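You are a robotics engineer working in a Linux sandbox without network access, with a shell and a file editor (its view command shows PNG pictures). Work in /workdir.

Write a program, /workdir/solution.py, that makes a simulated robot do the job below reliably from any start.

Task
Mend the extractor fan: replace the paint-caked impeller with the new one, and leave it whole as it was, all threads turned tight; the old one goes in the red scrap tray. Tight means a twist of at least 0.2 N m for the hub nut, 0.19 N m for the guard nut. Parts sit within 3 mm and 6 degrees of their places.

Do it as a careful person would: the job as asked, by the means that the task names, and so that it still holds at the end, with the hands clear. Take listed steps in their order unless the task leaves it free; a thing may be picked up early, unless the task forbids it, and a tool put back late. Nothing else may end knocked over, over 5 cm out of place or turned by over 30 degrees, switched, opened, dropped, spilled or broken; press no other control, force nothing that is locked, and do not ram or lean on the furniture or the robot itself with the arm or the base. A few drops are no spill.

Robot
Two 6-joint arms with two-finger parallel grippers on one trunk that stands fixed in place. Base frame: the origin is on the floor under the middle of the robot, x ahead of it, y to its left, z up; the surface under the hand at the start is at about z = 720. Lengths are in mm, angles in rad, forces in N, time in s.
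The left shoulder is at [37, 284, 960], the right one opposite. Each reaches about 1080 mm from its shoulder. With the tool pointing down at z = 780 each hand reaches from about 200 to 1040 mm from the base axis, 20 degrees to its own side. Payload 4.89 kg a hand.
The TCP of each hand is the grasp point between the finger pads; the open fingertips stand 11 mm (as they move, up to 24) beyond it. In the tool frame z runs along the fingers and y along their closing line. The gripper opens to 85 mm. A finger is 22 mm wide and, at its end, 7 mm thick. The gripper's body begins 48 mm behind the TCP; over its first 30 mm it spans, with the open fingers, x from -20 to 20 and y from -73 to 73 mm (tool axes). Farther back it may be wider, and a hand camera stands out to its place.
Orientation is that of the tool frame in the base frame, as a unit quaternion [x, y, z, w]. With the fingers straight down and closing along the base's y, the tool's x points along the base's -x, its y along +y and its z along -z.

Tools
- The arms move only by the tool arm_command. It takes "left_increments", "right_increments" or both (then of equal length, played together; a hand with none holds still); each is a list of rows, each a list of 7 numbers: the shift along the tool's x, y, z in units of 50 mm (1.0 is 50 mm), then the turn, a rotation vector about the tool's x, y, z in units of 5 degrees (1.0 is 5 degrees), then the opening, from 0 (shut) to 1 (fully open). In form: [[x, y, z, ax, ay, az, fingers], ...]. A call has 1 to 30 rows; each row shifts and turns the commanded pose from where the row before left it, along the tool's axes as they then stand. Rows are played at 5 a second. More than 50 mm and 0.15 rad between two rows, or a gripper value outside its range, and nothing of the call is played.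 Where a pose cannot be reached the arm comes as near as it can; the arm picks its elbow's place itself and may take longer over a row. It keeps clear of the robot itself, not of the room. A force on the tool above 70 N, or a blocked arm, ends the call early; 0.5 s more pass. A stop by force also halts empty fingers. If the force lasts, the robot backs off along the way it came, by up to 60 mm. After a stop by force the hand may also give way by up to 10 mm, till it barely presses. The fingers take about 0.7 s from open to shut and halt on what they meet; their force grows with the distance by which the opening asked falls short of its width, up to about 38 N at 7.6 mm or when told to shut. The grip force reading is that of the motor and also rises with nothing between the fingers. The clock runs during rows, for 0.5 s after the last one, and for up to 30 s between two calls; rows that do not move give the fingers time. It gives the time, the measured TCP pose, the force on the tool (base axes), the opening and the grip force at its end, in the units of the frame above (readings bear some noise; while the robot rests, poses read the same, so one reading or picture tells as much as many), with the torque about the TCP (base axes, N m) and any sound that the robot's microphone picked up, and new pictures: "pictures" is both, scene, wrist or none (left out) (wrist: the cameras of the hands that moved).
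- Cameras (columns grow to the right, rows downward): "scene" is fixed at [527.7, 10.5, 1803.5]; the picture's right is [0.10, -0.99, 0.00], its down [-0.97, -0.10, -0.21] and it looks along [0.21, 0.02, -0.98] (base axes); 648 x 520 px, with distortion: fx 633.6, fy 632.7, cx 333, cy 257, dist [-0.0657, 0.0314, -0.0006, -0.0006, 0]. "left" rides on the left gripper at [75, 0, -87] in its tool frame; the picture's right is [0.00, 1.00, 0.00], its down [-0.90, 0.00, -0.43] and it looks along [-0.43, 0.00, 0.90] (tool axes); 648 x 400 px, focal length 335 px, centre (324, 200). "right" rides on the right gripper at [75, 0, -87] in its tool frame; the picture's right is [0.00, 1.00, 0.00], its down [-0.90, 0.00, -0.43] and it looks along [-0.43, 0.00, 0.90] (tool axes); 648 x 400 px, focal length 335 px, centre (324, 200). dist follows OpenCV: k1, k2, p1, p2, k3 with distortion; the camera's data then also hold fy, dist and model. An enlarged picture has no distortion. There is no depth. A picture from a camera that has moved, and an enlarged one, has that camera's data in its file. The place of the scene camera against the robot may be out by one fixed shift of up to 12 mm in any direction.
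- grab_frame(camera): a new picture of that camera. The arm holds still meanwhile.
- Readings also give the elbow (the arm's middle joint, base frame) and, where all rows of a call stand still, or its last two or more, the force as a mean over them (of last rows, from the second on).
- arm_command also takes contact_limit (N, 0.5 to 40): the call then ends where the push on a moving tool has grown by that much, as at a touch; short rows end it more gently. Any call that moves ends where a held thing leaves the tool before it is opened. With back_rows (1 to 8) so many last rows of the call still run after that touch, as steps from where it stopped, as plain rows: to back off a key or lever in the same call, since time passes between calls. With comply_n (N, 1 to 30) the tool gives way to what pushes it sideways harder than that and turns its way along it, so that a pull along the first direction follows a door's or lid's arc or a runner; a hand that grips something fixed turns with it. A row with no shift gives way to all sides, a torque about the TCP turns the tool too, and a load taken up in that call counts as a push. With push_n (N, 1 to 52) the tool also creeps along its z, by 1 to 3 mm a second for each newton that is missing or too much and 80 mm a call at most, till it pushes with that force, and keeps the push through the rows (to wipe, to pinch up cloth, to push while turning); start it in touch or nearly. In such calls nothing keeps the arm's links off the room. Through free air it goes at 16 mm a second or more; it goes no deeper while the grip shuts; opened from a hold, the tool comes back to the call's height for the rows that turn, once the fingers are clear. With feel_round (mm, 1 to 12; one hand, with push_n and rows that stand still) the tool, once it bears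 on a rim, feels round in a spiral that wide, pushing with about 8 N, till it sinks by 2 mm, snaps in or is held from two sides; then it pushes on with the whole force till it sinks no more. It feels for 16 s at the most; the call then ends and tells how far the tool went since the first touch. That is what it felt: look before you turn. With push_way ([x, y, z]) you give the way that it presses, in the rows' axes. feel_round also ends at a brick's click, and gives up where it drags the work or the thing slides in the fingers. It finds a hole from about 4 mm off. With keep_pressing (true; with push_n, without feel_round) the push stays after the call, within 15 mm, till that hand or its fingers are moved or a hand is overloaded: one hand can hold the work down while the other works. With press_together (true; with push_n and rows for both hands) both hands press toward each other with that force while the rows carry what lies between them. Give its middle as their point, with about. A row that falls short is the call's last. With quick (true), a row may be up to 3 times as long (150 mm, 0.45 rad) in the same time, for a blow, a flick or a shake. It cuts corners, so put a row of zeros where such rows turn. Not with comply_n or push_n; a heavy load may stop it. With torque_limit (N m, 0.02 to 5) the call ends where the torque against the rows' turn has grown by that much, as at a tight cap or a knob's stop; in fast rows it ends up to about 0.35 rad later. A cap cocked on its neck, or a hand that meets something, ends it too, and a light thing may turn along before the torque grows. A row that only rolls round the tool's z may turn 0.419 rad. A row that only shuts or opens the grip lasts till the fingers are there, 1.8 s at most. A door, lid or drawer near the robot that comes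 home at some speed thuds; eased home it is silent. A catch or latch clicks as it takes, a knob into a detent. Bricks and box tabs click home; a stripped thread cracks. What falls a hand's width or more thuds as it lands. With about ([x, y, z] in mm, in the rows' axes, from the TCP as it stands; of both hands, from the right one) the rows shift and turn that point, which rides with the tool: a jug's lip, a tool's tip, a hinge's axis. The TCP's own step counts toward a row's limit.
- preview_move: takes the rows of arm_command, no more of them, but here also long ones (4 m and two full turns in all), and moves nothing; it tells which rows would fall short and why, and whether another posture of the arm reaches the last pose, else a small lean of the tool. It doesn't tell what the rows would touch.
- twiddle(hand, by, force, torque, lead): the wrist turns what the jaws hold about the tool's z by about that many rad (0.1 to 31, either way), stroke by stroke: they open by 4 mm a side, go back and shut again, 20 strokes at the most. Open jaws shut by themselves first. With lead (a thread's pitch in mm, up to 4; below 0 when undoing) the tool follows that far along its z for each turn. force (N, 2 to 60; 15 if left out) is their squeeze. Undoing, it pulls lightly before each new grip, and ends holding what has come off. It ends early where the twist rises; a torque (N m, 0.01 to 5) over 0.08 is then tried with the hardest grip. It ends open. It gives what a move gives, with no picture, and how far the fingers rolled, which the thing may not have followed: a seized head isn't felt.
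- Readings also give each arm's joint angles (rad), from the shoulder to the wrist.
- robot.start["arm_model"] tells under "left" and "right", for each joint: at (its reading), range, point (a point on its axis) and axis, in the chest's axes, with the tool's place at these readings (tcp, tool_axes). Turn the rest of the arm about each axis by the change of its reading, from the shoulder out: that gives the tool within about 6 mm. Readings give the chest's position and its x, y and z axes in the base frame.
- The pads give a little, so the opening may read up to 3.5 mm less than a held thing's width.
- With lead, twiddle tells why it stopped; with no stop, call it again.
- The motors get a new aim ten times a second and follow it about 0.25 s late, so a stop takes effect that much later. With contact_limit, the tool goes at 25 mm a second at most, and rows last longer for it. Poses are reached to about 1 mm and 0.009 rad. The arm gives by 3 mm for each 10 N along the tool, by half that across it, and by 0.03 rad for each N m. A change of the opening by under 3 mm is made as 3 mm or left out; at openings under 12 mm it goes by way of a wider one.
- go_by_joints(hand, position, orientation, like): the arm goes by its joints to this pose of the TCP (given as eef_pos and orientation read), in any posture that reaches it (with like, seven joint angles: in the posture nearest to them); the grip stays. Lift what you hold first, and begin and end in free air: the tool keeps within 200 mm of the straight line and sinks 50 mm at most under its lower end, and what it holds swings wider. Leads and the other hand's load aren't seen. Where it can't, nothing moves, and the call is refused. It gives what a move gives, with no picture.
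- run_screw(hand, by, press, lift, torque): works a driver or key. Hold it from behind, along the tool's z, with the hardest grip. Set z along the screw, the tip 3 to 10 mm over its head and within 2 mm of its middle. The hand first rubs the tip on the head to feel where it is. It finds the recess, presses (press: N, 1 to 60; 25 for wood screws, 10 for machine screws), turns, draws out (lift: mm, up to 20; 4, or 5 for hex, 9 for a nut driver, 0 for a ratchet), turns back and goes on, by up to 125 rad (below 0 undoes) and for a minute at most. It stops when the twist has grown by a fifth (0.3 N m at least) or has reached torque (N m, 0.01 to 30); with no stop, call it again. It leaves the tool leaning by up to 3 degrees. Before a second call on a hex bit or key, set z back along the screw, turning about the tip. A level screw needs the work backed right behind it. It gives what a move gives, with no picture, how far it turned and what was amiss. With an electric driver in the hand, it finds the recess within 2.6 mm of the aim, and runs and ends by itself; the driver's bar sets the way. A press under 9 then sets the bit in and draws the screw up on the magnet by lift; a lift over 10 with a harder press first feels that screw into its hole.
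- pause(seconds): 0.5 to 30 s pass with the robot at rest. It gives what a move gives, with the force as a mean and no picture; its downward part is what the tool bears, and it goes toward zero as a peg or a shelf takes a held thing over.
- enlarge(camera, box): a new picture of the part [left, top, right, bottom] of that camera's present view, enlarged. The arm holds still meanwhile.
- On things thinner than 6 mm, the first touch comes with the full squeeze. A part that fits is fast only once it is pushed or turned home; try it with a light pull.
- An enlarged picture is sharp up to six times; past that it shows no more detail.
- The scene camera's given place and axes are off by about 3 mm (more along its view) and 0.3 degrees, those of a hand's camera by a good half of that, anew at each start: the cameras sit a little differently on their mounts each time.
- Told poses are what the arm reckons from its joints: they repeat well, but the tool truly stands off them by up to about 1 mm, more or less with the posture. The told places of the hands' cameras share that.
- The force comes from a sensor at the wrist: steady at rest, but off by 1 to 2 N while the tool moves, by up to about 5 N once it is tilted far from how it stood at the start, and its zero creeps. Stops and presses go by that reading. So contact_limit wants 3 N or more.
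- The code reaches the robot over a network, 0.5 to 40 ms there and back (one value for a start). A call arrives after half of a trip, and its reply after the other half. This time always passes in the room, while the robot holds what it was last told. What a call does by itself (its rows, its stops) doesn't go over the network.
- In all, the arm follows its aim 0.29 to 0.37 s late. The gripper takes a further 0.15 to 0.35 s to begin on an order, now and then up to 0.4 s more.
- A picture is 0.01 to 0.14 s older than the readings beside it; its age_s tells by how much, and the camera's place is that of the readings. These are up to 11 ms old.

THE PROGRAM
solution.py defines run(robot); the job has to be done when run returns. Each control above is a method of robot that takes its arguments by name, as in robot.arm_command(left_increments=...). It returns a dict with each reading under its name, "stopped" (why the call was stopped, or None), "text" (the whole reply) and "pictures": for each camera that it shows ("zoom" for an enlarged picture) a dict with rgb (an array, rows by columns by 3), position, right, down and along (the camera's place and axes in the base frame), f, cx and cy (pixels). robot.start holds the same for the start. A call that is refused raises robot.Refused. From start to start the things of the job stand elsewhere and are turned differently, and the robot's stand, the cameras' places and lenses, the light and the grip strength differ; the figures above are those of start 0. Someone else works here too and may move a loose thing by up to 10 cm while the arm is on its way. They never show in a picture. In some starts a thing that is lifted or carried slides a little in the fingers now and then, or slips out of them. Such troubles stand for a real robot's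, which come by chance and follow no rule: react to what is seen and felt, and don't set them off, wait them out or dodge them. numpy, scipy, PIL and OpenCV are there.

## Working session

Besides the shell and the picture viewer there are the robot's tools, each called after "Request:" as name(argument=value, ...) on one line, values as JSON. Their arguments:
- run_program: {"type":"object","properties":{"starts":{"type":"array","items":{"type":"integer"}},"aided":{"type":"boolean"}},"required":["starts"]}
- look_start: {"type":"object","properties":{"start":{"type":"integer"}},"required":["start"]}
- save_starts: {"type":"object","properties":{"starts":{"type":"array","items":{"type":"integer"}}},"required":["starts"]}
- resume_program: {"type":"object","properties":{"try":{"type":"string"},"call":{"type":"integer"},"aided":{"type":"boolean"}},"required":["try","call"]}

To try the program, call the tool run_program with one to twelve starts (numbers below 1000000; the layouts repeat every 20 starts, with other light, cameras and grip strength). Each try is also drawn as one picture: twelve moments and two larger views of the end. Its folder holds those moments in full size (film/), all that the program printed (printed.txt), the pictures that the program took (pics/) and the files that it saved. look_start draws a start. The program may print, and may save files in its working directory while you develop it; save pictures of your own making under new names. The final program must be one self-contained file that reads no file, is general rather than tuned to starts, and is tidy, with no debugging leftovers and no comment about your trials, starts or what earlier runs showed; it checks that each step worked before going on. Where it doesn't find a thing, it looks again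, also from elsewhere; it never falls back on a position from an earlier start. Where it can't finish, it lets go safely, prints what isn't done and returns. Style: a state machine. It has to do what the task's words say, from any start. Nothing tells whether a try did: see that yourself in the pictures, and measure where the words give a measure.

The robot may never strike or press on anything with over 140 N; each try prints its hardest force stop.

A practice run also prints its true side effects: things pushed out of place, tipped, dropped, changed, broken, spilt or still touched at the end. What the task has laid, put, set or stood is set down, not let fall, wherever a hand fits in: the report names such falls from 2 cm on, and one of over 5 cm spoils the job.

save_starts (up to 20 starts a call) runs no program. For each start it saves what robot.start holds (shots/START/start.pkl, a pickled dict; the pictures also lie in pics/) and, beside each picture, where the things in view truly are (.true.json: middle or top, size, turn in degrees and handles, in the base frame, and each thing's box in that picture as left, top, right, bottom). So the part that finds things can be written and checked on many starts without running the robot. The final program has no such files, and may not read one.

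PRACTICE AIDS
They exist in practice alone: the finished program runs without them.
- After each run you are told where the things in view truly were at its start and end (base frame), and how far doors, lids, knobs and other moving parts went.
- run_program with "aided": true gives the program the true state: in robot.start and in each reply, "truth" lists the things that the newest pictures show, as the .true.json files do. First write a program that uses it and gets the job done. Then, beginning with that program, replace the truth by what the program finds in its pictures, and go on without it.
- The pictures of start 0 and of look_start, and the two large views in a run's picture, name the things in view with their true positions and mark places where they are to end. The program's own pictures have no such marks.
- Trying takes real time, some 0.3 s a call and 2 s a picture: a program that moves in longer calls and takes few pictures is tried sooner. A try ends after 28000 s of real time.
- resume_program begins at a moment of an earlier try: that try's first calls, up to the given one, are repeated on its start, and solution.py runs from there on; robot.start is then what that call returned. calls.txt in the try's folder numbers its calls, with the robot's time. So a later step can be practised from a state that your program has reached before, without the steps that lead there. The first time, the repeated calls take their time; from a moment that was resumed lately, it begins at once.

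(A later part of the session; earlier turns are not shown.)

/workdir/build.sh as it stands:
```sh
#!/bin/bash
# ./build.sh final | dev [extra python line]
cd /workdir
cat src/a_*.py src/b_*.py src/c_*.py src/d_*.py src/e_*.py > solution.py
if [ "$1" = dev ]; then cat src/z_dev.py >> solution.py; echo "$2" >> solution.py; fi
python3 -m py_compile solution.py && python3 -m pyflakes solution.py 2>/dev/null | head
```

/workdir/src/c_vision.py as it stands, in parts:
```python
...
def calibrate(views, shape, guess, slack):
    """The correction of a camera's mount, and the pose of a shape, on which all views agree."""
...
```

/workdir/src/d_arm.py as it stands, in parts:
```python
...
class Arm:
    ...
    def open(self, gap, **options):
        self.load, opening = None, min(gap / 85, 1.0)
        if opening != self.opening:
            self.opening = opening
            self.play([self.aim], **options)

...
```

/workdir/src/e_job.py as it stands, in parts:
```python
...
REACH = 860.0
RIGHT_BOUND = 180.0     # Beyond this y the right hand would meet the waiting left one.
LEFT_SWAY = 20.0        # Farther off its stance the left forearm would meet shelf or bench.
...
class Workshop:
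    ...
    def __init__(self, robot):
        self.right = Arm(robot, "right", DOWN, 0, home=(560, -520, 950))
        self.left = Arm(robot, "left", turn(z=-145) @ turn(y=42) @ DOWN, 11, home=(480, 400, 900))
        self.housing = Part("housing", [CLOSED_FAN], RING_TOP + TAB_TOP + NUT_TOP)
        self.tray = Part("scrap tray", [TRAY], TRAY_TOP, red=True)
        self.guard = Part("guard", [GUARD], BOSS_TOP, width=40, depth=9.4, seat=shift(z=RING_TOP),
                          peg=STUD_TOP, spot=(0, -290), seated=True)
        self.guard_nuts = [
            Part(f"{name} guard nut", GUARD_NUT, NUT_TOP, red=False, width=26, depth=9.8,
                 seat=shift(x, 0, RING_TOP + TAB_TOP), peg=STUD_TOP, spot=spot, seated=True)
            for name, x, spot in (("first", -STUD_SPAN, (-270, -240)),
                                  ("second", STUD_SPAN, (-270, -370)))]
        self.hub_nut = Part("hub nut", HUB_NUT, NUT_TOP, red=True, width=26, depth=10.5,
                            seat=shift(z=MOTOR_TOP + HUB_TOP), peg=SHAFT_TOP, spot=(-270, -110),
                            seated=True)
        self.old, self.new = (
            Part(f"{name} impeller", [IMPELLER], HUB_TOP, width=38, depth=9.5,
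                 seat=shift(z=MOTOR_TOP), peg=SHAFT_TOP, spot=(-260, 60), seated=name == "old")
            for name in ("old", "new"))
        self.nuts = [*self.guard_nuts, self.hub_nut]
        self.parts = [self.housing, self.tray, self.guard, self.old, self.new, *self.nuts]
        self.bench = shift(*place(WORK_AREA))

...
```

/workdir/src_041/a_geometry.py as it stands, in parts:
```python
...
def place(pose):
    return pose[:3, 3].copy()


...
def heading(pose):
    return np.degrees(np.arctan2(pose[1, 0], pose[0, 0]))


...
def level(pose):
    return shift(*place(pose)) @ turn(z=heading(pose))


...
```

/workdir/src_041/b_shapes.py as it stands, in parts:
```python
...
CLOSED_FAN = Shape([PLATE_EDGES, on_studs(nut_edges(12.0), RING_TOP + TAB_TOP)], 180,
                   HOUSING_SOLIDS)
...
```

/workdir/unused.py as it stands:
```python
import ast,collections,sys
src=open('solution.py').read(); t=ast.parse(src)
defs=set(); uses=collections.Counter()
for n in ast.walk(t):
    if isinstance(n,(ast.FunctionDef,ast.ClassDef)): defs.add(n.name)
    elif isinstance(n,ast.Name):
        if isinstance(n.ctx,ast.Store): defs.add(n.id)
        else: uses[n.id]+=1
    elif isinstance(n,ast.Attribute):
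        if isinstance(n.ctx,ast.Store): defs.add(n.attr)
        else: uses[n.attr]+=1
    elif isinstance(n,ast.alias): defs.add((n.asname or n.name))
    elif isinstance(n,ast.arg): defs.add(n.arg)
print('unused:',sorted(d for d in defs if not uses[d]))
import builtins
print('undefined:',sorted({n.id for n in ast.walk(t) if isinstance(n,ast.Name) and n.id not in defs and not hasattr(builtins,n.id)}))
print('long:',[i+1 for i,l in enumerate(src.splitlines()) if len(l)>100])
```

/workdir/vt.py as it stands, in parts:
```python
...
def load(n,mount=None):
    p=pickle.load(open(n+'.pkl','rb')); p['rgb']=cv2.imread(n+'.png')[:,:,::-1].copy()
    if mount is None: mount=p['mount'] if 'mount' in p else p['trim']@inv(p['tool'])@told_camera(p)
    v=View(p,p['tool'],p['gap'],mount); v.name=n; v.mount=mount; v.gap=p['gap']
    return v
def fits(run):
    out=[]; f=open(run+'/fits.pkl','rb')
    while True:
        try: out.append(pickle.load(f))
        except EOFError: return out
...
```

Request:
run_program(starts=[50])

```text
start 50: the program ran to its end; ended at 13 s after 10 calls; force stops 0; side effects: none; picture: runs/042_start50/film.png
truly, at the start (base frame, mm): new impeller middle [599.0, 243.0, 738.0], turned -130.0 degrees; fan guard middle [775.0, -145.0, 811.0], turned -90.0 degrees; hub nut middle [775.0, -145.0, 788.0], turned -90.0 degrees; guard nut middle [775.0, -59.0, 813.0], turned -90.0 degrees; guard nut middle [775.0, -231.0, 813.0], turned -90.0 degrees; paint-caked impeller middle [775.0, -148.0, 768.0], turned -90.0 degrees; fan scrap top [853.0, 201.0, 732.0], turned -90.0 degrees; red scrap tray middle [853.0, 201.0, 743.0], turned -90.0 degrees; fan housing middle [775.0, -145.0, 770.0], turned -90.0 degrees; extractor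 fan board middle [775.0, -145.0, 724.0], turned -90.0 degrees
truly, at the end (base frame, mm): new impeller middle [599.0, 243.0, 738.0], turned -130.0 degrees; fan guard middle [775.0, -145.0, 811.0], turned -90.0 degrees; hub nut middle [775.0, -145.0, 788.0], turned -90.0 degrees; guard nut middle [775.0, -59.0, 813.0], turned -90.0 degrees; guard nut middle [775.0, -231.0, 813.0], turned -90.0 degrees; paint-caked impeller middle [775.0, -148.0, 768.0], turned -90.0 degrees; fan scrap top [853.0, 201.0, 732.0], turned -90.0 degrees; fan housing middle [775.0, -145.0, 770.0], turned -90.0 degrees; extractor fan board middle [775.0, -145.0, 724.0], turned -90.0 degrees; red scrap tray middle [853.0, 201.0, 743.0], turned -90.0 degrees
(480, 240, 900) [479.8 239.9 900.5] [  24.   11.    0.  138.  175.  125. -129.] [134.0, 380.1, 1376.9] [ 0.  0. -0.]
(480, 320, 900) [479.9 320.1 899.9] [  11.    9.    0.  146.  186.  119. -142.] [121.1, 401.1, 1380.0] [-0.  -0.1 -0.1]
(480, 400, 900) [479.7 400.3 899.9] [  -4.    7.    0.  151.  196.  110. -156.] [111.1, 417.0, 1381.9] [-0.2 -0.2 -0.1]
(470, 440, 900) [470.3 439.7 899.8] [ -13.    5.    0.  154.  199.  104. -163.] [101.0, 422.1, 1383.0] [-0.  -0.1 -0.1]
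(500, 440, 900) [499.9 439.3 900.1] [ -12.    8.    0.  149.  197.  106. -162.] [123.0, 426.0, 1380.3] [ 0.2 -0.  -0.1]
(480, 400, 830) [479.6 399.4 830. ] [  -4.   26.    0.  152.  216.  110. -156.] [249.1, 426.2, 1341.2] [ 0.  0. -0.]
(480, 240, 900) [479.5 239.6 900.9] [  24.   11.    0.  138.  174.  125. -129.] [134.1, 379.0, 1376.9] [ 0.3  0.1 -0.1]
```

```bash
cd /workdir && sed -i 's/home=(480, 400, 900)/home=(490, 420, 900)/; s/^RIGHT_BOUND = 180.0 /RIGHT_BOUND = 150.0 /' src/e_job.py && grep -n "RIGHT_BOUND\|home=" src/e_job.py && cat > exp/cal4.py <<'E'
import os,re,sys; os.chdir('/workdir')
exec(open('vt.py').read())
from multiprocessing import Pool
def one(run):
    try:
        A=fits(run); F=[f for f in A if f['who'].startswith('calibrate')]
        lines=[l for l in open(run+'/log.txt') if 'CALIB' in l]
        num=lambda l:np.array([float(x) for x in re.findall(r'-?\d+\.?\d*',l)])
        h=num(lines[0]); g=[f for f in A if f['shape']=='CLOSED_FAN' and f['who'].startswith('recognise')][-1]['pose']
        G=level(g); G[2,3]=h[8]
        R=[load(run+'/v/%03d'%f['views'][0]) for f in F[:4]]
        T,P,q=calibrate(R,CLOSED_FAN,G,(5,5,.3,.01,.01,3))
        return run,np.r_[place(T)-h[:3],place(P)-h[6:9],heading(P)-h[10],q-h[11]]
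    except Exception as e: return run,None
if __name__=='__main__':
    runs=sorted(r for r in glob.glob('runs/0[2-4]*_start*') if os.path.exists(r+'/fits.pkl') and int(r[5:8])>=27)
    with Pool(2) as p: res=[o for r,o in p.map(one,runs) if o is not None]
    res=np.array(res); print(len(res),np.abs(res).max(0),res.std(0))
E
python3 exp/cal4.py; ./build.sh dev; python3 unused.py
```

```text
16:RIGHT_BOUND = 150.0     # Beyond this y the right hand would meet the waiting left one.
29:        self.right = Arm(robot, "right", DOWN, 0, home=(560, -520, 950))
30:        self.left = Arm(robot, "left", turn(z=-145) @ turn(y=42) @ DOWN, 11, home=(490, 420, 900))
71:        if arm is self.right and place(goal)[1] > RIGHT_BOUND:
97 [0.07 0.11 0.13 0.03 0.04 0.12 0.03 0.02] [0.02 0.03 0.04 0.01 0.01 0.04 0.01 0.01]
unused: ['UPSIDE_DOWN', '_', '__getattr__']
undefined: ['e', 'reason']
long: [1199, 1208, 1209, 1215, 1216, 1218, 1222, 1223, 1227, 1229, 1246, 1247, 1250, 1252, 1259, 1261, 1282, 1287, 1288, 1290, 1292, 1300, 1302, 1303, 1307, 1309]
```

Request:
run_program(starts=[50,115,116,117,118,119,120,121,122,123,124,125])

```text
start 50: the program ran to its end; ended at 1246 s after 793 calls; force stops 0; side effects: none; picture: runs/043_start50/film.png
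truly, at the start (base frame, mm): new impeller middle [599.0, 243.0, 738.0], turned -130.0 degrees; fan guard middle [775.0, -145.0, 811.0], turned -90.0 degrees; hub nut middle [775.0, -145.0, 788.0], turned -90.0 degrees; guard nut middle [775.0, -59.0, 813.0], turned -90.0 degrees; guard nut middle [775.0, -231.0, 813.0], turned -90.0 degrees; paint-caked impeller middle [775.0, -148.0, 768.0], turned -90.0 degrees; fan scrap top [853.0, 201.0, 732.0], turned -90.0 degrees; red scrap tray middle [853.0, 201.0, 743.0], turned -90.0 degrees; fan housing middle [775.0, -145.0, 770.0], turned -90.0 degrees; extractor fan board middle [775.0, -145.0, 724.0], turned -90.0 degrees
truly, at the end (base frame, mm): new impeller middle [771.0, -145.0, 768.0], turned -162.0 degrees; fan guard middle [775.0, -145.0, 811.0], turned -90.0 degrees; hub nut middle [775.0, -145.0, 788.0], turned -161.0 degrees; guard nut middle [775.0, -59.0, 813.0], turned -19.0 degrees; guard nut middle [775.0, -231.0, 813.0], turned 72.0 degrees; paint-caked impeller middle [853.0, 197.0, 744.0], turned -82.0 degrees; fan scrap top [853.0, 201.0, 732.0], turned -90.0 degrees
While trying to take off the first guard nut: the first guard nut slipped out of the fingers.
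While trying to take off the second guard nut: the second guard nut slipped out of the fingers.
The hub nut is tightened to 0.37 N m.
While trying to tighten the first guard nut: the first guard nut slid in the fingers.
The first guard nut is tightened to 0.38 N m.
The second guard nut is tightened to 0.36 N m.
The fan is mended.

start 115: the program ran to its end; ended at 1146 s after 729 calls; force stops 0; side effects: none; picture: runs/043_start115/film.png
truly, at the start (base frame, mm): new impeller middle [702.0, 300.0, 740.0], turned -99.0 degrees; fan guard middle [825.0, -95.0, 811.0], turned -90.0 degrees; hub nut middle [825.0, -95.0, 788.0], turned -90.0 degrees; guard nut middle [825.0, -9.0, 813.0], turned -90.0 degrees; guard nut middle [825.0, -181.0, 813.0], turned -90.0 degrees; paint-caked impeller middle [825.0, -98.0, 768.0], turned -90.0 degrees; fan scrap top [903.0, 251.0, 732.0], turned -90.0 degrees; fan housing middle [825.0, -95.0, 770.0], turned -90.0 degrees; extractor fan board middle [825.0, -95.0, 724.0], turned -90.0 degrees
truly, at the end (base frame, mm): new impeller middle [825.0, -99.0, 768.0], turned -90.0 degrees; fan guard middle [825.0, -95.0, 811.0], turned -90.0 degrees; hub nut middle [825.0, -95.0, 788.0], turned -175.0 degrees; guard nut middle [825.0, -9.0, 813.0], turned -176.0 degrees; guard nut middle [824.0, -181.0, 813.0], turned -159.0 degrees; paint-caked impeller middle [903.0, 247.0, 744.0], turned -90.0 degrees; fan scrap top [903.0, 251.0, 732.0], turned -90.0 degrees
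The hub nut is tightened to 0.36 N m.
While trying to put on the guard: the guard slipped out of the fingers.
The first guard nut is tightened to 0.41 N m.
The second guard nut is tightened to 0.34 N m.
The fan is mended.

start 116: the program ran to its end; ended at 1108 s after 698 calls; force stops 0; side effects: none; picture: runs/043_start116/film.png
truly, at the start (base frame, mm): new impeller middle [722.0, 247.0, 740.0], turned -17.0 degrees; fan guard middle [825.0, -145.0, 811.0], turned -90.0 degrees; hub nut middle [825.0, -145.0, 788.0], turned -90.0 degrees; guard nut middle [825.0, -59.0, 813.0], turned -90.0 degrees; guard nut middle [825.0, -231.0, 813.0], turned -90.0 degrees; paint-caked impeller middle [825.0, -148.0, 768.0], turned -90.0 degrees; fan scrap top [903.0, 201.0, 732.0], turned -90.0 degrees; fan housing middle [825.0, -145.0, 770.0], turned -90.0 degrees; extractor fan board middle [825.0, -145.0, 724.0], turned -90.0 degrees; red scrap tray middle [903.0, 201.0, 743.0], turned -90.0 degrees
truly, at the end (base frame, mm): new impeller middle [828.0, -146.0, 768.0], turned -18.0 degrees; fan guard middle [825.0, -145.0, 811.0], turned -90.0 degrees; guard nut middle [824.0, -59.0, 813.0], turned -177.0 degrees; guard nut middle [825.0, -231.0, 813.0], turned 168.0 degrees; paint-caked impeller middle [905.0, 198.0, 744.0], turned -83.0 degrees; fan scrap top [903.0, 201.0, 732.0], turned -90.0 degrees
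The hub nut is tightened to 0.36 N m.
The first guard nut is tightened to 0.36 N m.
The second guard nut is tightened to 0.35 N m.
The fan is mended.

start 117: the program ran to its end; ended at 1153 s after 732 calls; force stops 0; side effects: none; picture: runs/043_start117/film.png
truly, at the start (base frame, mm): new impeller middle [695.0, 90.0, 740.0], turned 159.0 degrees; fan guard middle [825.0, -195.0, 811.0], turned -90.0 degrees; hub nut middle [825.0, -195.0, 788.0], turned -90.0 degrees; guard nut middle [825.0, -109.0, 813.0], turned -90.0 degrees; guard nut middle [825.0, -281.0, 813.0], turned -90.0 degrees; paint-caked impeller middle [825.0, -198.0, 768.0], turned -90.0 degrees; fan scrap top [903.0, 151.0, 732.0], turned -90.0 degrees; red scrap tray middle [903.0, 151.0, 743.0], turned -90.0 degrees; fan housing middle [825.0, -195.0, 770.0], turned -90.0 degrees; extractor fan board middle [825.0, -195.0, 724.0], turned -90.0 degrees
truly, at the end (base frame, mm): new impeller middle [823.0, -192.0, 768.0], turned 126.0 degrees; fan guard middle [824.0, -196.0, 811.0], turned -90.0 degrees; hub nut middle [825.0, -195.0, 788.0], turned 158.0 degrees; guard nut middle [825.0, -109.0, 813.0], turned -179.0 degrees; guard nut middle [825.0, -281.0, 813.0], turned 59.0 degrees; paint-caked impeller middle [903.0, 147.0, 744.0], turned -90.0 degrees; fan scrap top [903.0, 151.0, 732.0], turned -90.0 degrees
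While trying to take off the second guard nut: the second guard nut slipped out of the fingers.
The hub nut is tightened to 0.38 N m.
The first guard nut is tightened to 0.35 N m.
The second guard nut is tightened to 0.33 N m.
The fan is mended.

start 118: the program ran to its end; ended at 1130 s after 692 calls; force stops 0; side effects: none; picture: runs/043_start118/film.png
truly, at the start (base frame, mm): new impeller middle [601.0, 230.0, 738.0], turned 93.0 degrees; fan guard middle [775.0, -145.0, 811.0], turned -90.0 degrees; hub nut middle [775.0, -145.0, 788.0], turned -90.0 degrees; guard nut middle [775.0, -59.0, 813.0], turned -90.0 degrees; guard nut middle [775.0, -231.0, 813.0], turned -90.0 degrees; paint-caked impeller middle [775.0, -148.0, 768.0], turned -90.0 degrees; fan scrap top [853.0, 201.0, 732.0], turned -90.0 degrees; red scrap tray middle [853.0, 201.0, 743.0], turned -90.0 degrees; fan housing middle [775.0, -145.0, 770.0], turned -90.0 degrees; extractor fan board middle [775.0, -145.0, 724.0], turned -90.0 degrees
truly, at the end (base frame, mm): new impeller middle [772.0, -142.0, 768.0], turned 126.0 degrees; fan guard middle [775.0, -145.0, 811.0], turned -90.0 degrees; guard nut middle [775.0, -231.0, 813.0], turned 175.0 degrees; paint-caked impeller middle [854.0, 199.0, 744.0], turned -90.0 degrees; fan scrap top [853.0, 201.0, 732.0], turned -90.0 degrees
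The hub nut is tightened to 0.34 N m.
The first guard nut is tightened to 0.36 N m.
The second guard nut is tightened to 0.36 N m.
The fan is mended.

start 119: the program ran to its end; ended at 1143 s after 700 calls; force stops 0; side effects: none; picture: runs/043_start119/film.png
truly, at the start (base frame, mm): new impeller middle [672.0, 168.0, 740.0], turned 104.0 degrees; fan guard middle [775.0, -145.0, 811.0], turned -90.0 degrees; hub nut middle [775.0, -145.0, 788.0], turned -90.0 degrees; guard nut middle [775.0, -59.0, 813.0], turned -90.0 degrees; guard nut middle [775.0, -231.0, 813.0], turned -90.0 degrees; paint-caked impeller middle [775.0, -148.0, 768.0], turned -90.0 degrees; fan scrap top [853.0, 201.0, 732.0], turned -90.0 degrees; fan housing middle [775.0, -145.0, 770.0], turned -90.0 degrees; extractor fan board middle [775.0, -145.0, 724.0], turned -90.0 degrees
truly, at the end (base frame, mm): new impeller middle [773.0, -142.0, 768.0], turned 126.0 degrees; fan guard middle [775.0, -145.0, 811.0], turned -90.0 degrees; hub nut middle [775.0, -145.0, 788.0], turned -177.0 degrees; guard nut middle [775.0, -59.0, 813.0], turned -178.0 degrees; guard nut middle [775.0, -231.0, 813.0], turned 172.0 degrees; paint-caked impeller middle [854.0, 197.0, 744.0], turned -90.0 degrees; fan scrap top [853.0, 201.0, 732.0], turned -90.0 degrees
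The hub nut is tightened to 0.39 N m.
The first guard nut is tightened to 0.39 N m.
The second guard nut is tightened to 0.35 N m.
The fan is mended.

start 120: the program ran to its end; ended at 1138 s after 698 calls; force stops 0; side effects: none; picture: runs/043_start120/film.png
truly, at the start (base frame, mm): new impeller middle [703.0, 179.0, 740.0], turned 105.0 degrees; fan guard middle [825.0, -95.0, 811.0], turned -90.0 degrees; hub nut middle [825.0, -95.0, 788.0], turned -90.0 degrees; guard nut middle [825.0, -9.0, 813.0], turned -90.0 degrees; guard nut middle [825.0, -181.0, 813.0], turned -90.0 degrees; paint-caked impeller middle [825.0, -98.0, 768.0], turned -90.0 degrees; fan scrap top [903.0, 251.0, 732.0], turned -90.0 degrees; red scrap tray middle [903.0, 251.0, 743.0], turned -90.0 degrees
truly, at the end (base frame, mm): new impeller middle [822.0, -92.0, 768.0], turned 127.0 degrees; fan guard middle [825.0, -95.0, 811.0], turned -90.0 degrees; hub nut middle [825.0, -95.0, 788.0], turned -170.0 degrees; guard nut middle [825.0, -9.0, 813.0], turned -176.0 degrees; guard nut middle [825.0, -181.0, 813.0], turned 174.0 degrees; paint-caked impeller middle [903.0, 247.0, 744.0], turned -90.0 degrees; fan scrap top [903.0, 251.0, 732.0], turned -90.0 degrees
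The hub nut is tightened to 0.35 N m.
The first guard nut is tightened to 0.37 N m.
The second guard nut is tightened to 0.36 N m.
The fan is mended.

start 121: the program ran to its end; ended at 1194 s after 758 calls; force stops 0; side effects: none; picture: runs/043_start121/film.png
truly, at the start (base frame, mm): new impeller middle [708.0, 250.0, 740.0], turned -173.0 degrees; fan guard middle [825.0, -45.0, 811.0], turned -90.0 degrees; hub nut middle [825.0, -45.0, 788.0], turned -90.0 degrees; guard nut middle [825.0, 41.0, 813.0], turned -90.0 degrees; guard nut middle [825.0, -131.0, 813.0], turned -90.0 degrees; paint-caked impeller middle [825.0, -48.0, 768.0], turned -90.0 degrees; fan scrap top [903.0, 301.0, 732.0], turned -90.0 degrees; red scrap tray middle [903.0, 301.0, 743.0], turned -90.0 degrees
truly, at the end (base frame, mm): new impeller middle [822.0, -46.0, 768.0], turned -162.0 degrees; fan guard middle [825.0, -45.0, 811.0], turned -90.0 degrees; hub nut middle [825.0, -45.0, 788.0], turned -173.0 degrees; guard nut middle [825.0, 41.0, 813.0], turned -177.0 degrees; guard nut middle [825.0, -131.0, 813.0], turned -179.0 degrees; paint-caked impeller middle [903.0, 297.0, 744.0], turned -89.0 degrees; fan scrap top [903.0, 301.0, 732.0], turned -90.0 degrees
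The hub nut is tightened to 0.33 N m.
While trying to tighten the first guard nut: the first guard nut slipped out of the fingers.
The first guard nut is tightened to 0.40 N m.
While trying to tighten the second guard nut: the fingers did not get round the second guard nut.
The second guard nut is tightened to 0.37 N m.
The fan is mended.

start 122: the program ran to its end; ended at 1192 s after 730 calls; force stops 0; side effects: none; picture: runs/043_start122/film.png
truly, at the start (base frame, mm): new impeller middle [699.0, 166.0, 740.0], turned -53.0 degrees; fan guard middle [825.0, -95.0, 811.0], turned -90.0 degrees; hub nut middle [825.0, -95.0, 788.0], turned -90.0 degrees; guard nut middle [825.0, -9.0, 813.0], turned -90.0 degrees; guard nut middle [825.0, -181.0, 813.0], turned -90.0 degrees; paint-caked impeller middle [825.0, -98.0, 768.0], turned -90.0 degrees; fan scrap top [903.0, 251.0, 732.0], turned -90.0 degrees; red scrap tray middle [903.0, 251.0, 743.0], turned -90.0 degrees
truly, at the end (base frame, mm): new impeller middle [828.0, -96.0, 768.0], turned -18.0 degrees; fan guard middle [825.0, -95.0, 811.0], turned -90.0 degrees; hub nut middle [825.0, -95.0, 788.0], turned -176.0 degrees; guard nut middle [825.0, -9.0, 813.0], turned -148.0 degrees; guard nut middle [825.0, -181.0, 813.0], turned 154.0 degrees; paint-caked impeller middle [904.0, 249.0, 744.0], turned -90.0 degrees; fan scrap top [903.0, 251.0, 732.0], turned -90.0 degrees
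The hub nut is tightened to 0.39 N m.
The first guard nut is tightened to 0.39 N m.
While trying to tighten the second guard nut: the second guard nut slipped out of the fingers.
The second guard nut is tightened to 0.35 N m.
The fan is mended.

start 123: the program ran to its end; ended at 1096 s after 702 calls; force stops 0; side effects: none; picture: runs/043_start123/film.png
truly, at the start (base frame, mm): new impeller middle [647.0, 290.0, 738.0], turned 66.0 degrees; fan guard middle [825.0, -45.0, 811.0], turned -90.0 degrees; hub nut middle [825.0, -45.0, 788.0], turned -90.0 degrees; guard nut middle [825.0, 41.0, 813.0], turned -90.0 degrees; guard nut middle [825.0, -131.0, 813.0], turned -90.0 degrees; paint-caked impeller middle [825.0, -48.0, 768.0], turned -90.0 degrees; fan scrap top [903.0, 301.0, 732.0], turned -90.0 degrees; fan housing middle [825.0, -45.0, 770.0], turned -90.0 degrees; extractor fan board middle [825.0, -45.0, 724.0], turned -90.0 degrees; red scrap tray middle [903.0, 301.0, 743.0], turned -90.0 degrees
truly, at the end (base frame, mm): new impeller middle [826.0, -42.0, 768.0], turned 54.0 degrees; fan guard middle [825.0, -45.0, 811.0], turned -90.0 degrees; guard nut middle [825.0, 41.0, 813.0], turned -171.0 degrees; guard nut middle [825.0, -131.0, 813.0], turned 178.0 degrees; paint-caked impeller middle [903.0, 297.0, 744.0], turned -90.0 degrees; fan scrap top [903.0, 301.0, 732.0], turned -90.0 degrees
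The hub nut is tightened to 0.35 N m.
The first guard nut is tightened to 0.36 N m.
The second guard nut is tightened to 0.34 N m.
The fan is mended.

start 124: the program ran to its end; ended at 1150 s after 703 calls; force stops 0; side effects: none; picture: runs/043_start124/film.png
truly, at the start (base frame, mm): new impeller middle [632.0, 289.0, 740.0], turned -125.0 degrees; fan guard middle [775.0, -145.0, 811.0], turned -90.0 degrees; hub nut middle [775.0, -145.0, 788.0], turned -90.0 degrees; guard nut middle [775.0, -59.0, 813.0], turned -90.0 degrees; guard nut middle [775.0, -231.0, 813.0], turned -90.0 degrees; paint-caked impeller middle [775.0, -148.0, 768.0], turned -90.0 degrees; fan scrap top [853.0, 201.0, 732.0], turned -90.0 degrees; fan housing middle [775.0, -145.0, 770.0], turned -90.0 degrees; extractor fan board middle [775.0, -145.0, 724.0], turned -90.0 degrees; red scrap tray middle [853.0, 201.0, 743.0], turned -90.0 degrees
truly, at the end (base frame, mm): new impeller middle [775.0, -148.0, 768.0], turned -90.0 degrees; fan guard middle [774.0, -145.0, 811.0], turned -90.0 degrees; guard nut middle [775.0, -59.0, 813.0], turned -175.0 degrees; guard nut middle [775.0, -231.0, 813.0], turned 167.0 degrees; paint-caked impeller middle [853.0, 197.0, 744.0], turned -89.0 degrees; fan scrap top [853.0, 201.0, 732.0], turned -90.0 degrees
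The hub nut is tightened to 0.43 N m.
The first guard nut is tightened to 0.36 N m.
The second guard nut is tightened to 0.42 N m.
The fan is mended.

start 125: the program ran to its end; ended at 1115 s after 703 calls; force stops 0; side effects: none; picture: runs/043_start125/film.png
truly, at the start (base frame, mm): new impeller middle [630.0, 143.0, 740.0], turned 158.0 degrees; fan guard middle [775.0, -145.0, 811.0], turned -90.0 degrees; hub nut middle [775.0, -145.0, 788.0], turned -90.0 degrees; guard nut middle [775.0, -59.0, 813.0], turned -90.0 degrees; guard nut middle [775.0, -231.0, 813.0], turned -90.0 degrees; paint-caked impeller middle [775.0, -148.0, 768.0], turned -90.0 degrees; fan scrap top [853.0, 201.0, 732.0], turned -90.0 degrees; fan housing middle [775.0, -145.0, 770.0], turned -90.0 degrees; extractor fan board middle [775.0, -145.0, 724.0], turned -90.0 degrees; red scrap tray middle [853.0, 201.0, 743.0], turned -90.0 degrees
truly, at the end (base frame, mm): new impeller middle [773.0, -142.0, 768.0], turned 126.0 degrees; fan guard middle [775.0, -144.0, 811.0], turned -90.0 degrees; hub nut middle [775.0, -145.0, 788.0], turned -179.0 degrees; guard nut middle [775.0, -59.0, 813.0], turned -180.0 degrees; guard nut middle [775.0, -231.0, 813.0], turned 171.0 degrees; paint-caked impeller middle [853.0, 197.0, 744.0], turned -90.0 degrees; fan scrap top [853.0, 201.0, 732.0], turned -90.0 degrees
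The hub nut is tightened to 0.41 N m.
The first guard nut is tightened to 0.38 N m.
The second guard nut is tightened to 0.36 N m.
The fan is mended.
```

```bash
cd /workdir && cp -r src src_043 && tail -3 runs/041_start54/solution.py && ./build.sh dev "$(tail -1 runs/041_start54/solution.py)" && tail -2 solution.py && cat drops.py
```

```text
        finally: _ARMED[0] = None
    return S[:upto] + [('drop test %d' % i, partial(test, [1])) for i in range(count)] + S[-1:]
DROPTEST = [('tray', 7), ('old', 7), ('old', 7), ('hub', 7)]; ATTEMPTS = 4
    return S[:upto] + [('drop test %d' % i, partial(test, [1])) for i in range(count)] + S[-1:]
DROPTEST = [('tray', 7), ('old', 7), ('old', 7), ('hub', 7)]; ATTEMPTS = 4
import re,glob,sys,numpy as np
for f in sorted(glob.glob('runs/%s_start*/log.txt'%sys.argv[1])):
    L=open(f).read().split('\n'); H=None; T={}; cur=None
    def flush():
        if cur: print(*cur)
    for i,l in enumerate(L):
        m=re.search(r' T (.*) \(([^,]*), ([^,]*), ([^,]*), [^,]*, ([^,]*)\)',l)
        if m: T[m[1]]=(np.array([float(m[2]),float(m[3])]),m[4],m[5]); last=m[1]
        if 'DROP ' in l:
            flush(); name=re.search(r'DROP (.*) row',l)[1]
            key={'old impeller':'paint-caked impeller','guard':'fan guard'}.get(name,name)
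            pend=i; cur=[f[5:-8],'L%d'%i,name]
            for k in L[i-2:i+12]:
                m=re.search(r' T (.*) \(([^,]*), ([^,]*), ([^,]*), [^,]*, ([^,]*)\)',k)
                if m and m[1].startswith(key if 'guard nut' not in key else 'guard nut'): got=m
            try:
                d=np.array([float(got[2]),float(got[3])])-T['fan housing'][0]; cur+=[d,'r=%d'%np.hypot(*d),'z',got[4],'tilt',got[5],'|']; del got
            except NameError: cur+=['?']
        elif 'SETBACK' in l and cur and i>pend+3: cur.append(re.search(r"\('(.*)'\)",l)[1][-22:]+';')
    flush()
```

Request:
run_program(starts=[47,48,54,56,60,61,62,64], aided=true)

```text
start 47: the program ran to its end; ended at 1221 s after 731 calls; force stops 0; side effects: none; picture: runs/044_start47/film.png
truly, at the start (base frame, mm): new impeller middle [685.0, 230.0, 734.0], turned -98.0 degrees; fan guard middle [875.0, -145.0, 811.0], turned -90.0 degrees; hub nut middle [875.0, -145.0, 788.0], turned -90.0 degrees; guard nut middle [875.0, -59.0, 813.0], turned -90.0 degrees; guard nut middle [875.0, -231.0, 813.0], turned -90.0 degrees; paint-caked impeller middle [875.0, -148.0, 768.0], turned -90.0 degrees; fan scrap top [919.0, 84.0, 732.0], turned 46.0 degrees
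truly, at the end (base frame, mm): new impeller middle [685.0, 230.0, 734.0], turned -98.0 degrees; fan guard middle [875.0, -435.0, 737.0], turned -90.0 degrees; guard nut middle [605.0, -384.0, 728.0], turned 136.0 degrees; guard nut middle [604.0, -514.0, 728.0], turned 134.0 degrees; paint-caked impeller middle [875.0, -149.0, 768.0], turned -93.0 degrees; fan scrap top [919.0, 84.0, 732.0], turned 46.0 degrees
While trying to drop test 0: the hub nut slipped out of the fingers.
While trying to drop test 1: the hub nut slipped out of the fingers.
While trying to drop test 2: the hub nut slipped out of the fingers.
While trying to drop test 3: the hub nut slipped out of the fingers.
While trying to drop test 3: the hub nut is nowhere to be seen.
While trying to drop test 3: the hub nut is nowhere to be seen.
While trying to drop test 3: the hub nut is nowhere to be seen.
Not done: drop test 3, drop test 4, drop test 5, drop test 6.

start 48: the program ran to its end; ended at 804 s after 439 calls; force stops 0; side effects: none; picture: runs/044_start48/film.png
truly, at the start (base frame, mm): new impeller middle [719.0, 132.0, 740.0], turned -103.0 degrees; fan guard middle [825.0, -95.0, 811.0], turned -90.0 degrees; hub nut middle [825.0, -95.0, 788.0], turned -90.0 degrees; guard nut middle [825.0, -9.0, 813.0], turned -90.0 degrees; guard nut middle [825.0, -181.0, 813.0], turned -90.0 degrees; paint-caked impeller middle [825.0, -98.0, 768.0], turned -90.0 degrees; fan scrap top [903.0, 251.0, 732.0], turned -90.0 degrees; fan housing middle [825.0, -95.0, 770.0], turned -90.0 degrees; extractor fan board middle [825.0, -95.0, 724.0], turned -90.0 degrees
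truly, at the end (base frame, mm): new impeller middle [719.0, 132.0, 740.0], turned -103.0 degrees; fan guard middle [826.0, -384.0, 737.0], turned -90.0 degrees; hub nut middle [554.0, -204.0, 728.0], turned 135.0 degrees; guard nut middle [555.0, -335.0, 728.0], turned 135.0 degrees; guard nut middle [555.0, -465.0, 728.0], turned 135.0 degrees; paint-caked impeller middle [737.0, 97.0, 756.0], turned -79.0 degrees; fan scrap top [903.0, 251.0, 732.0], turned -90.0 degrees
While trying to drop test 0: the old impeller slipped out of the fingers.
While trying to drop test 0: the old impeller is nowhere to be seen.
While trying to drop test 0: the old impeller is nowhere to be seen.
While trying to drop test 0: the old impeller is nowhere to be seen.
Not done: drop test 0, drop test 1, drop test 2, drop test 3, drop test 4, drop test 5, drop test 6.

start 54: the program ran to its end; ended at 1188 s after 742 calls; force stops 0; side effects: none; picture: runs/044_start54/film.png
truly, at the start (base frame, mm): new impeller middle [646.0, 202.0, 738.0], turned -51.0 degrees; fan guard middle [825.0, -95.0, 811.0], turned -90.0 degrees; guard nut middle [825.0, -9.0, 813.0], turned -90.0 degrees; guard nut middle [825.0, -181.0, 813.0], turned -90.0 degrees; paint-caked impeller middle [825.0, -98.0, 768.0], turned -90.0 degrees; fan scrap top [903.0, 251.0, 732.0], turned -90.0 degrees; red scrap tray middle [903.0, 251.0, 743.0], turned -90.0 degrees; fan housing middle [825.0, -95.0, 770.0], turned -90.0 degrees; extractor fan board middle [825.0, -95.0, 724.0], turned -90.0 degrees
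truly, at the end (base frame, mm): new impeller middle [646.0, 202.0, 738.0], turned -51.0 degrees; fan guard middle [825.0, -385.0, 737.0], turned -90.0 degrees; hub nut middle [554.0, -204.0, 728.0], turned 135.0 degrees; guard nut middle [554.0, -334.0, 728.0], turned 135.0 degrees; guard nut middle [556.0, -465.0, 728.0], turned 135.0 degrees; paint-caked impeller middle [564.0, -38.0, 732.0], turned -97.0 degrees; fan scrap top [903.0, 251.0, 732.0], turned -90.0 degrees
While trying to drop test 0: the old impeller slipped out of the fingers.
While trying to drop test 0: the old impeller slipped out of the fingers.
While trying to drop test 1: the old impeller slipped out of the fingers.
While trying to drop test 2: the old impeller slipped out of the fingers.
While trying to drop test 3: the old impeller slipped out of the fingers.
While trying to drop test 4: the old impeller slid in the fingers.
While trying to drop test 5: the old impeller slipped out of the fingers.
While trying to drop test 6: the old impeller slipped out of the fingers.
The fan is mended.

start 56: the program ran to its end; ended at 1041 s after 692 calls; force stops 0; side effects: none; picture: runs/044_start56/film.png
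truly, at the start (base frame, mm): new impeller middle [722.0, 247.0, 740.0], turned -17.0 degrees; fan guard middle [825.0, -145.0, 811.0], turned -90.0 degrees; hub nut middle [825.0, -145.0, 788.0], turned -90.0 degrees; guard nut middle [825.0, -59.0, 813.0], turned -90.0 degrees; guard nut middle [825.0, -231.0, 813.0], turned -90.0 degrees; paint-caked impeller middle [825.0, -148.0, 768.0], turned -90.0 degrees; fan scrap top [903.0, 201.0, 732.0], turned -90.0 degrees; fan housing middle [825.0, -145.0, 770.0], turned -90.0 degrees; extractor fan board middle [825.0, -145.0, 724.0], turned -90.0 degrees
truly, at the end (base frame, mm): new impeller middle [722.0, 247.0, 740.0], turned -17.0 degrees; fan guard middle [824.0, -435.0, 737.0], turned -90.0 degrees; hub nut middle [555.0, -254.0, 728.0], turned 136.0 degrees; guard nut middle [555.0, -384.0, 728.0], turned 135.0 degrees; guard nut middle [554.0, -514.0, 728.0], turned 136.0 degrees; paint-caked impeller middle [566.0, -89.0, 732.0], turned -84.0 degrees; fan scrap top [904.0, 201.0, 732.0], turned -90.0 degrees
While trying to drop test 0: the old impeller slipped out of the fingers.
While trying to drop test 1: the old impeller slipped out of the fingers.
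While trying to drop test 2: the old impeller slipped out of the fingers.
While trying to drop test 3: the old impeller slipped out of the fingers.
While trying to drop test 4: the old impeller slipped out of the fingers.
While trying to drop test 5: the old impeller slipped out of the fingers.
While trying to drop test 6: the old impeller slipped out of the fingers.
The fan is mended.

start 60: the program ran to its end; ended at 1043 s after 604 calls; force stops 0; side effects: none; picture: runs/044_start60/film.png
truly, at the start (base frame, mm): new impeller middle [703.0, 179.0, 740.0], turned 105.0 degrees; fan guard middle [825.0, -95.0, 811.0], turned -90.0 degrees; hub nut middle [825.0, -95.0, 788.0], turned -90.0 degrees; guard nut middle [825.0, -9.0, 813.0], turned -90.0 degrees; guard nut middle [825.0, -181.0, 813.0], turned -90.0 degrees; paint-caked impeller middle [825.0, -98.0, 768.0], turned -90.0 degrees; fan scrap top [903.0, 251.0, 732.0], turned -90.0 degrees; red scrap tray middle [903.0, 251.0, 743.0], turned -90.0 degrees
truly, at the end (base frame, mm): new impeller middle [702.0, 180.0, 740.0], turned 106.0 degrees; fan guard middle [824.0, -385.0, 737.0], turned -90.0 degrees; guard nut middle [554.0, -335.0, 728.0], turned 134.0 degrees; guard nut middle [554.0, -463.0, 728.0], turned 134.0 degrees; paint-caked impeller middle [756.0, 121.0, 747.0], turned -80.0 degrees; fan scrap top [903.0, 251.0, 732.0], turned -90.0 degrees
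While trying to drop test 0: the old impeller slipped out of the fingers.
While trying to drop test 1: the old impeller slipped out of the fingers.
While trying to drop test 2: the old impeller slipped out of the fingers.
While trying to drop test 3: the old impeller slipped out of the fingers.
While trying to drop test 3: the old impeller is nowhere to be seen.
While trying to drop test 3: the old impeller is nowhere to be seen.
While trying to drop test 3: the old impeller is nowhere to be seen.
Not done: drop test 3, drop test 4, drop test 5, drop test 6.

start 61: the program ran to its end; ended at 1326 s after 778 calls; force stops 0; side effects: none; picture: runs/044_start61/film.png
truly, at the start (base frame, mm): new impeller middle [708.0, 250.0, 740.0], turned -173.0 degrees; fan guard middle [825.0, -45.0, 811.0], turned -90.0 degrees; hub nut middle [825.0, -45.0, 788.0], turned -90.0 degrees; guard nut middle [825.0, 41.0, 813.0], turned -90.0 degrees; guard nut middle [825.0, -131.0, 813.0], turned -90.0 degrees; paint-caked impeller middle [825.0, -48.0, 768.0], turned -90.0 degrees; fan scrap top [903.0, 301.0, 732.0], turned -90.0 degrees; red scrap tray middle [903.0, 301.0, 743.0], turned -90.0 degrees; fan housing middle [825.0, -45.0, 770.0], turned -90.0 degrees; extractor fan board middle [825.0, -45.0, 724.0], turned -90.0 degrees
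truly, at the end (base frame, mm): new impeller middle [708.0, 250.0, 740.0], turned -173.0 degrees; fan guard middle [825.0, -335.0, 737.0], turned -90.0 degrees; hub nut middle [555.0, -155.0, 728.0], turned 136.0 degrees; guard nut middle [556.0, -285.0, 728.0], turned 135.0 degrees; guard nut middle [554.0, -414.0, 728.0], turned 134.0 degrees; paint-caked impeller middle [565.0, 12.0, 732.0], turned -83.0 degrees; fan scrap top [903.0, 301.0, 732.0], turned -90.0 degrees
While trying to drop test 0: the old impeller slipped out of the fingers.
While trying to drop test 0: the old impeller is nowhere to be seen.
While trying to drop test 1: the old impeller is nowhere to be seen.
While trying to drop test 1: the old impeller is nowhere to be seen.
While trying to drop test 1: the old impeller is nowhere to be seen.
While trying to drop test 1: the old impeller is nowhere to be seen.
Not done: drop test 1, drop test 2, drop test 3, drop test 4, drop test 5, drop test 6, take the hands away.

start 62: the program ran to its end; ended at 1097 s after 629 calls; force stops 0; side effects: none; picture: runs/044_start62/film.png
truly, at the start (base frame, mm): new impeller middle [699.0, 166.0, 740.0], turned -53.0 degrees; fan guard middle [825.0, -95.0, 811.0], turned -90.0 degrees; hub nut middle [825.0, -95.0, 788.0], turned -90.0 degrees; guard nut middle [825.0, -9.0, 813.0], turned -90.0 degrees; guard nut middle [825.0, -181.0, 813.0], turned -90.0 degrees; paint-caked impeller middle [825.0, -98.0, 768.0], turned -90.0 degrees; fan scrap top [903.0, 251.0, 732.0], turned -90.0 degrees; fan housing middle [825.0, -95.0, 770.0], turned -90.0 degrees; extractor fan board middle [825.0, -95.0, 724.0], turned -90.0 degrees; red scrap tray middle [903.0, 251.0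, 743.0], turned -90.0 degrees
truly, at the end (base frame, mm): new impeller middle [699.0, 166.0, 740.0], turned -53.0 degrees; fan guard middle [824.0, -385.0, 737.0], turned -88.0 degrees; hub nut middle [555.0, -206.0, 728.0], turned 97.0 degrees; guard nut middle [555.0, -335.0, 728.0], turned 119.0 degrees; guard nut middle [554.0, -465.0, 728.0], turned 135.0 degrees; paint-caked impeller middle [735.0, -90.0, 784.0], turned -92.0 degrees; fan scrap top [903.0, 251.0, 732.0], turned -90.0 degrees
While trying to drop test 0: the old impeller slipped out of the fingers.
While trying to drop test 1: the old impeller slipped out of the fingers.
While trying to drop test 2: the old impeller slipped out of the fingers.
While trying to drop test 3: the old impeller slipped out of the fingers.
While trying to drop test 3: the old impeller is nowhere to be seen.
While trying to drop test 3: the old impeller is nowhere to be seen.
While trying to drop test 3: the old impeller is nowhere to be seen.
Not done: drop test 3, drop test 4, drop test 5, drop test 6.

start 64: the program ran to its end; ended at 1091 s after 692 calls; force stops 0; side effects: none; picture: runs/044_start64/film.png
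truly, at the start (base frame, mm): new impeller middle [632.0, 289.0, 740.0], turned -125.0 degrees; fan guard middle [775.0, -145.0, 811.0], turned -90.0 degrees; hub nut middle [775.0, -145.0, 788.0], turned -90.0 degrees; guard nut middle [775.0, -59.0, 813.0], turned -90.0 degrees; guard nut middle [775.0, -231.0, 813.0], turned -90.0 degrees; paint-caked impeller middle [775.0, -148.0, 768.0], turned -90.0 degrees; fan scrap top [853.0, 201.0, 732.0], turned -90.0 degrees; fan housing middle [775.0, -145.0, 770.0], turned -90.0 degrees; extractor fan board middle [775.0, -145.0, 724.0], turned -90.0 degrees
truly, at the end (base frame, mm): new impeller middle [632.0, 289.0, 740.0], turned -125.0 degrees; fan guard middle [775.0, -435.0, 737.0], turned -90.0 degrees; hub nut middle [506.0, -256.0, 728.0], turned 136.0 degrees; guard nut middle [504.0, -385.0, 728.0], turned 135.0 degrees; guard nut middle [505.0, -515.0, 728.0], turned 134.0 degrees; paint-caked impeller middle [516.0, -88.0, 732.0], turned -77.0 degrees; fan scrap top [835.0, 150.0, 732.0], turned -81.0 degrees
While trying to drop test 0: the old impeller slipped out of the fingers.
While trying to drop test 1: the old impeller slipped out of the fingers.
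While trying to drop test 2: the old impeller slipped out of the fingers.
While trying to drop test 3: the old impeller slipped out of the fingers.
While trying to drop test 4: the old impeller slipped out of the fingers.
While trying to drop test 5: the old impeller slipped out of the fingers.
While trying to drop test 6: the old impeller slipped out of the fingers.
The fan is mended.
```

```bash
cd /workdir && python3 drops.py 044 | cut -c1-200; n=$(grep -n "STATE drop test 1" runs/044_start61/log.txt | head -1 | cut -d: -f1); sed -n "$((n-14)),$((n+30))p" runs/044_start61/log.txt | grep -v search | cut -c1-210
```

```text
044_start47 L426 hub nut [0. 0.] r=0 z 794.0 tilt 0 |
044_start47 L528 hub nut [-123.  -87.] r=150 z 741.0 tilt 90 |
044_start47 L729 hub nut [-133.  -53.] r=143 z 736.0 tilt 0 |
044_start47 L821 hub nut [-55.  28.] r=61 z 746.0 tilt 90 |  is nowhere to be seen;  is nowhere to be seen;  is nowhere to be seen;
044_start48 L431 old impeller [-88. 192.] r=211 z 756.0 tilt 24 |  is nowhere to be seen;  is nowhere to be seen;  is nowhere to be seen;
044_start54 L425 old impeller [-182.   30.] r=184 z 738.0 tilt 8 | ped out of the fingers;
044_start54 L509 old impeller [-93.   0.] r=93 z 780.0 tilt 61 |
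044_start54 L699 old impeller [-19.  -7.] r=20 z 794.0 tilt 22 |
044_start54 L768 old impeller [-186.   41.] r=190 z 734.0 tilt 5 | er slid in the fingers;
044_start54 L872 old impeller [-92.  21.] r=94 z 783.0 tilt 57 |
044_start54 L964 old impeller [-88.  35.] r=94 z 779.0 tilt 59 |
044_start56 L438 old impeller [-32. 255.] r=257 z 753.0 tilt 20 |
044_start56 L507 old impeller [ -1. 277.] r=277 z 770.0 tilt 0 |
044_start56 L604 old impeller [-31. 255.] r=256 z 752.0 tilt 19 |
044_start56 L672 old impeller [-78. 213.] r=226 z 740.0 tilt 0 |
044_start56 L739 old impeller [ 48. 308.] r=311 z 757.0 tilt 16 |
044_start56 L805 old impeller [ 36. 301.] r=303 z 758.0 tilt 17 |
044_start56 L890 old impeller [-30. 261.] r=262 z 753.0 tilt 21 |
044_start60 L427 old impeller [-57. 224.] r=231 z 746.0 tilt 11 |
044_start60 L496 old impeller [-49. 235.] r=240 z 742.0 tilt 4 |
044_start60 L566 old impeller [-38. 239.] r=242 z 741.0 tilt 4 |
044_start60 L637 old impeller [-69. 216.] r=226 z 747.0 tilt 12 |  is nowhere to be seen;  is nowhere to be seen;  is nowhere to be seen;
044_start61 L422 old impeller [-204.   32.] r=206 z 732.0 tilt 180 |  is nowhere to be seen;  is nowhere to be seen;  is nowhere to be seen;  is nowhere to be seen;  is nowhere to be seen;
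044_start62 L424 old impeller [-20.  -4.] r=20 z 794.0 tilt 21 |
044_start62 L502 old impeller [-88.  29.] r=92 z 780.0 tilt 62 |
044_start62 L563 old impeller [-191.   35.] r=194 z 734.0 tilt 5 |
044_start62 L623 old impeller [-90.   5.] r=90 z 784.0 tilt 73 |  is nowhere to be seen;  is nowhere to be seen;  is nowhere to be seen;
044_start64 L429 old impeller [-24. 270.] r=271 z 761.0 tilt 29 |
044_start64 L495 old impeller [ 24. 294.] r=294 z 763.0 tilt 17 |
044_start64 L564 old impeller [ 22. 288.] r=288 z 763.0 tilt 17 |
044_start64 L638 old impeller [-48. 212.] r=217 z 755.0 tilt 18 |
044_start64 L706 old impeller [-69. 193.] r=204 z 740.0 tilt 0 |
044_start64 L771 old impeller [-102.  172.] r=199 z 740.0 tilt 0 |
044_start64 L837 old impeller [-94. 176.] r=199 z 740.0 tilt 0 |
      fit identify<measure IMPELLER v [74, 75] [619.82  -9.63 726.18   0.44 -82.95] d [0.65 0.46 2.74] stray 3.73 share 0.61
  #443 r _play_drop<grip            t=740.4 n23 [619.6 -10.2 763.2] e [-0.1 -0.5 -0.3] [ 0.3 -0.1 -0.1] F [0.0, -1.0, -1.0] Tz 0.02 gap 58.4 j6 25 
      fit grip<pick IMPELLER v [76] [620.13 -10.03 726.27   0.04 -82.81] d [ 0.48 -0.32  0.09] stray 0.72 share 0.52
  #446 r _play_drop<open            t=743.2 n1 [619.7 -10.1 763.5] e [ 0.  -0.4  0. ] [ 0.3 -0.1 -0.1] F [0.0, -0.9, -0.5] Tz 0.01 gap 37.7 j6 25 
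      fit grip<pick IMPELLER v [77] [620.23 -10.42 726.29   0.12 -82.92] d [ 0.57 -0.72  0.11] stray 0.94 share 0.57
  #449 r _play_drop<lift            t=749.1 n21 [619.3 -10.2 867.3] e [-0.4 -0.1  0. ] [-0.  0.  0.] F [0.2, -0.9, -1.1] Tz 0.0 gap 37.7 j6 25 
            T paint-caked impeller (620.0, -13.0, 836.0, -83.0, 180)
  #450 r _play_drop<travel          t=751.3 n8 [563.7  14.6 774. ] e [-0.2 -0.4 -0.3] [-0.5  0.5 -0.1] F [0.6, -0.6, -0.8] Tz 0.0 gap 37.7 j6 29 
            T paint-caked impeller (565.0, 11.0, 743.0, -83.0, 179)
  #451 r _play_drop<lower           t=753.5 n11 [563.8  14.5 763.8] e [ 0.1 -0.1 11.5] [ 0.1 -0.2  0. ] F [0.4, -0.9, -0.6] Tz 0.01 gap 37.7 j6 29 stopped in row 8 (right hand): the force on the tool changed by
            T paint-caked impeller (565.0, 12.0, 732.0, -83.0, 179)
  #452 r _play_drop<open            t=754.9 n1 [563.8  14.6 763.8] e [0.  0.1 0. ] [ 0. -0. -0.] F [0.3, -0.9, 0.0] Tz 0.01 gap 57.5 j6 29 
            T paint-caked impeller (565.0, 12.0, 732.0, -83.0, 180)
  #453 r _play_drop<release         t=755.7 n1 [563.5  14.5 793.2] e [-0.4 -0.2 -0.6] [-0. -0. -0.] F [0.2, -1.2, -0.5] Tz -0.02 gap 57.5 j6 29 
== STATE drop test 1 call 453 real 885
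  #454 r _play_drop<travel          t=758.9 n13 [823.8 -45.  891.3] e [-0.6  0.5 -0.8] [-0.3  0.1  0.5] F [0.5, -0.7, -0.8] Tz 0.0 gap 57.5 j6 17 
      fit follow_housing<visit_housing BASE_PLATE v [78] [824.35 -46.05 727.07   0.   -89.91] d [-0.04 -0.52 -0.  ] stray 0.56 share 1.00
  #457 r _play_drop<open            t=760.8 n1 [823.8 -45.  891.9] e [0.  0.  0.6] [ 0.  -0.1  0. ] F [0.2, -0.4, -0.2] Tz -0.01 gap 57.5 j6 17 
  #458 r _play_drop<travel          t=763.8 n12 [564.9  16.9 819.3] e [0.4 2.1 0.4] [ 0.5 -0.4 -0.2] F [0.2, -0.7, -0.7] Tz 0.0 gap 57.5 j6 -50 
  #461 r _play_drop<measure         t=767.4 n10 [565.   14.  819.2] e [ 0.5 -0.8  0.3] [0.1 0.1 0. ] F [0.5, -0.4, -0.4] Tz -0.01 gap 57.5 j6 29 
      fit identify<measure IMPELLER v [79, 80] [566.08  14.47 719.8    5.61 -82.34] d [ 1.68  0.67 -2.01] stray 8.47 share 0.55
  #464 r _play_drop<travel          t=770.8 n8 [483.7  13.4 960.3] e [0.8 0.1 1.1] [-0.5  0.1  0.1] F [0.1, -0.8, -0.4] Tz -0.01 gap 57.5 j6 33 
  #465 r _play_drop<open            t=772.2 n1 [483.8  13.5 960.2] e [ 0.1  0.1 -0.1] [ 0.5  0.1 -0. ] F [0.0, -1.2, -0.4] Tz -0.02 gap 85.3 j6 33 
      fit recognise<find IMPELLER v [81] [568.02  13.81 715.31   6.13 -82.14] d [ 5.91  0.08 -7.76] stray 14.74 share 0.75
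  #468 r _play_drop<open            t=774.6 n1 [483.8  13.5 960.2] e [ 0.1  0.1 -0.1] [ 0.5  0.1 -0. ] F [0.1, -0.8, -0.7] Tz -0.02 gap 58.4 j6 33 
  #469 r _play_drop<travel          t=777.8 n13 [558.5  17.5 806.4] e [-0.2  0.6 -0.7] [ 0.1 -0.  -0.2] F [-0.2, -0.7, -0.4] Tz 0.02 gap 58.4 j6 -49 
  #472 r _play_drop<measure         t=781.4 n10 [558.5  17.2 806.7] e [-0.2  0.3 -0.4] [ 0.1 -0.1 -0.2] F [0.5, -0.7, -1.1] Tz 0.01 gap 58.4 j6 31 
      fit identify<measure IMPELLER v [82, 83] [566.49  13.98 719.48   5.94 -82.03] d [ 1.16  0.08 -0.06] stray 1.85 share 0.52
```

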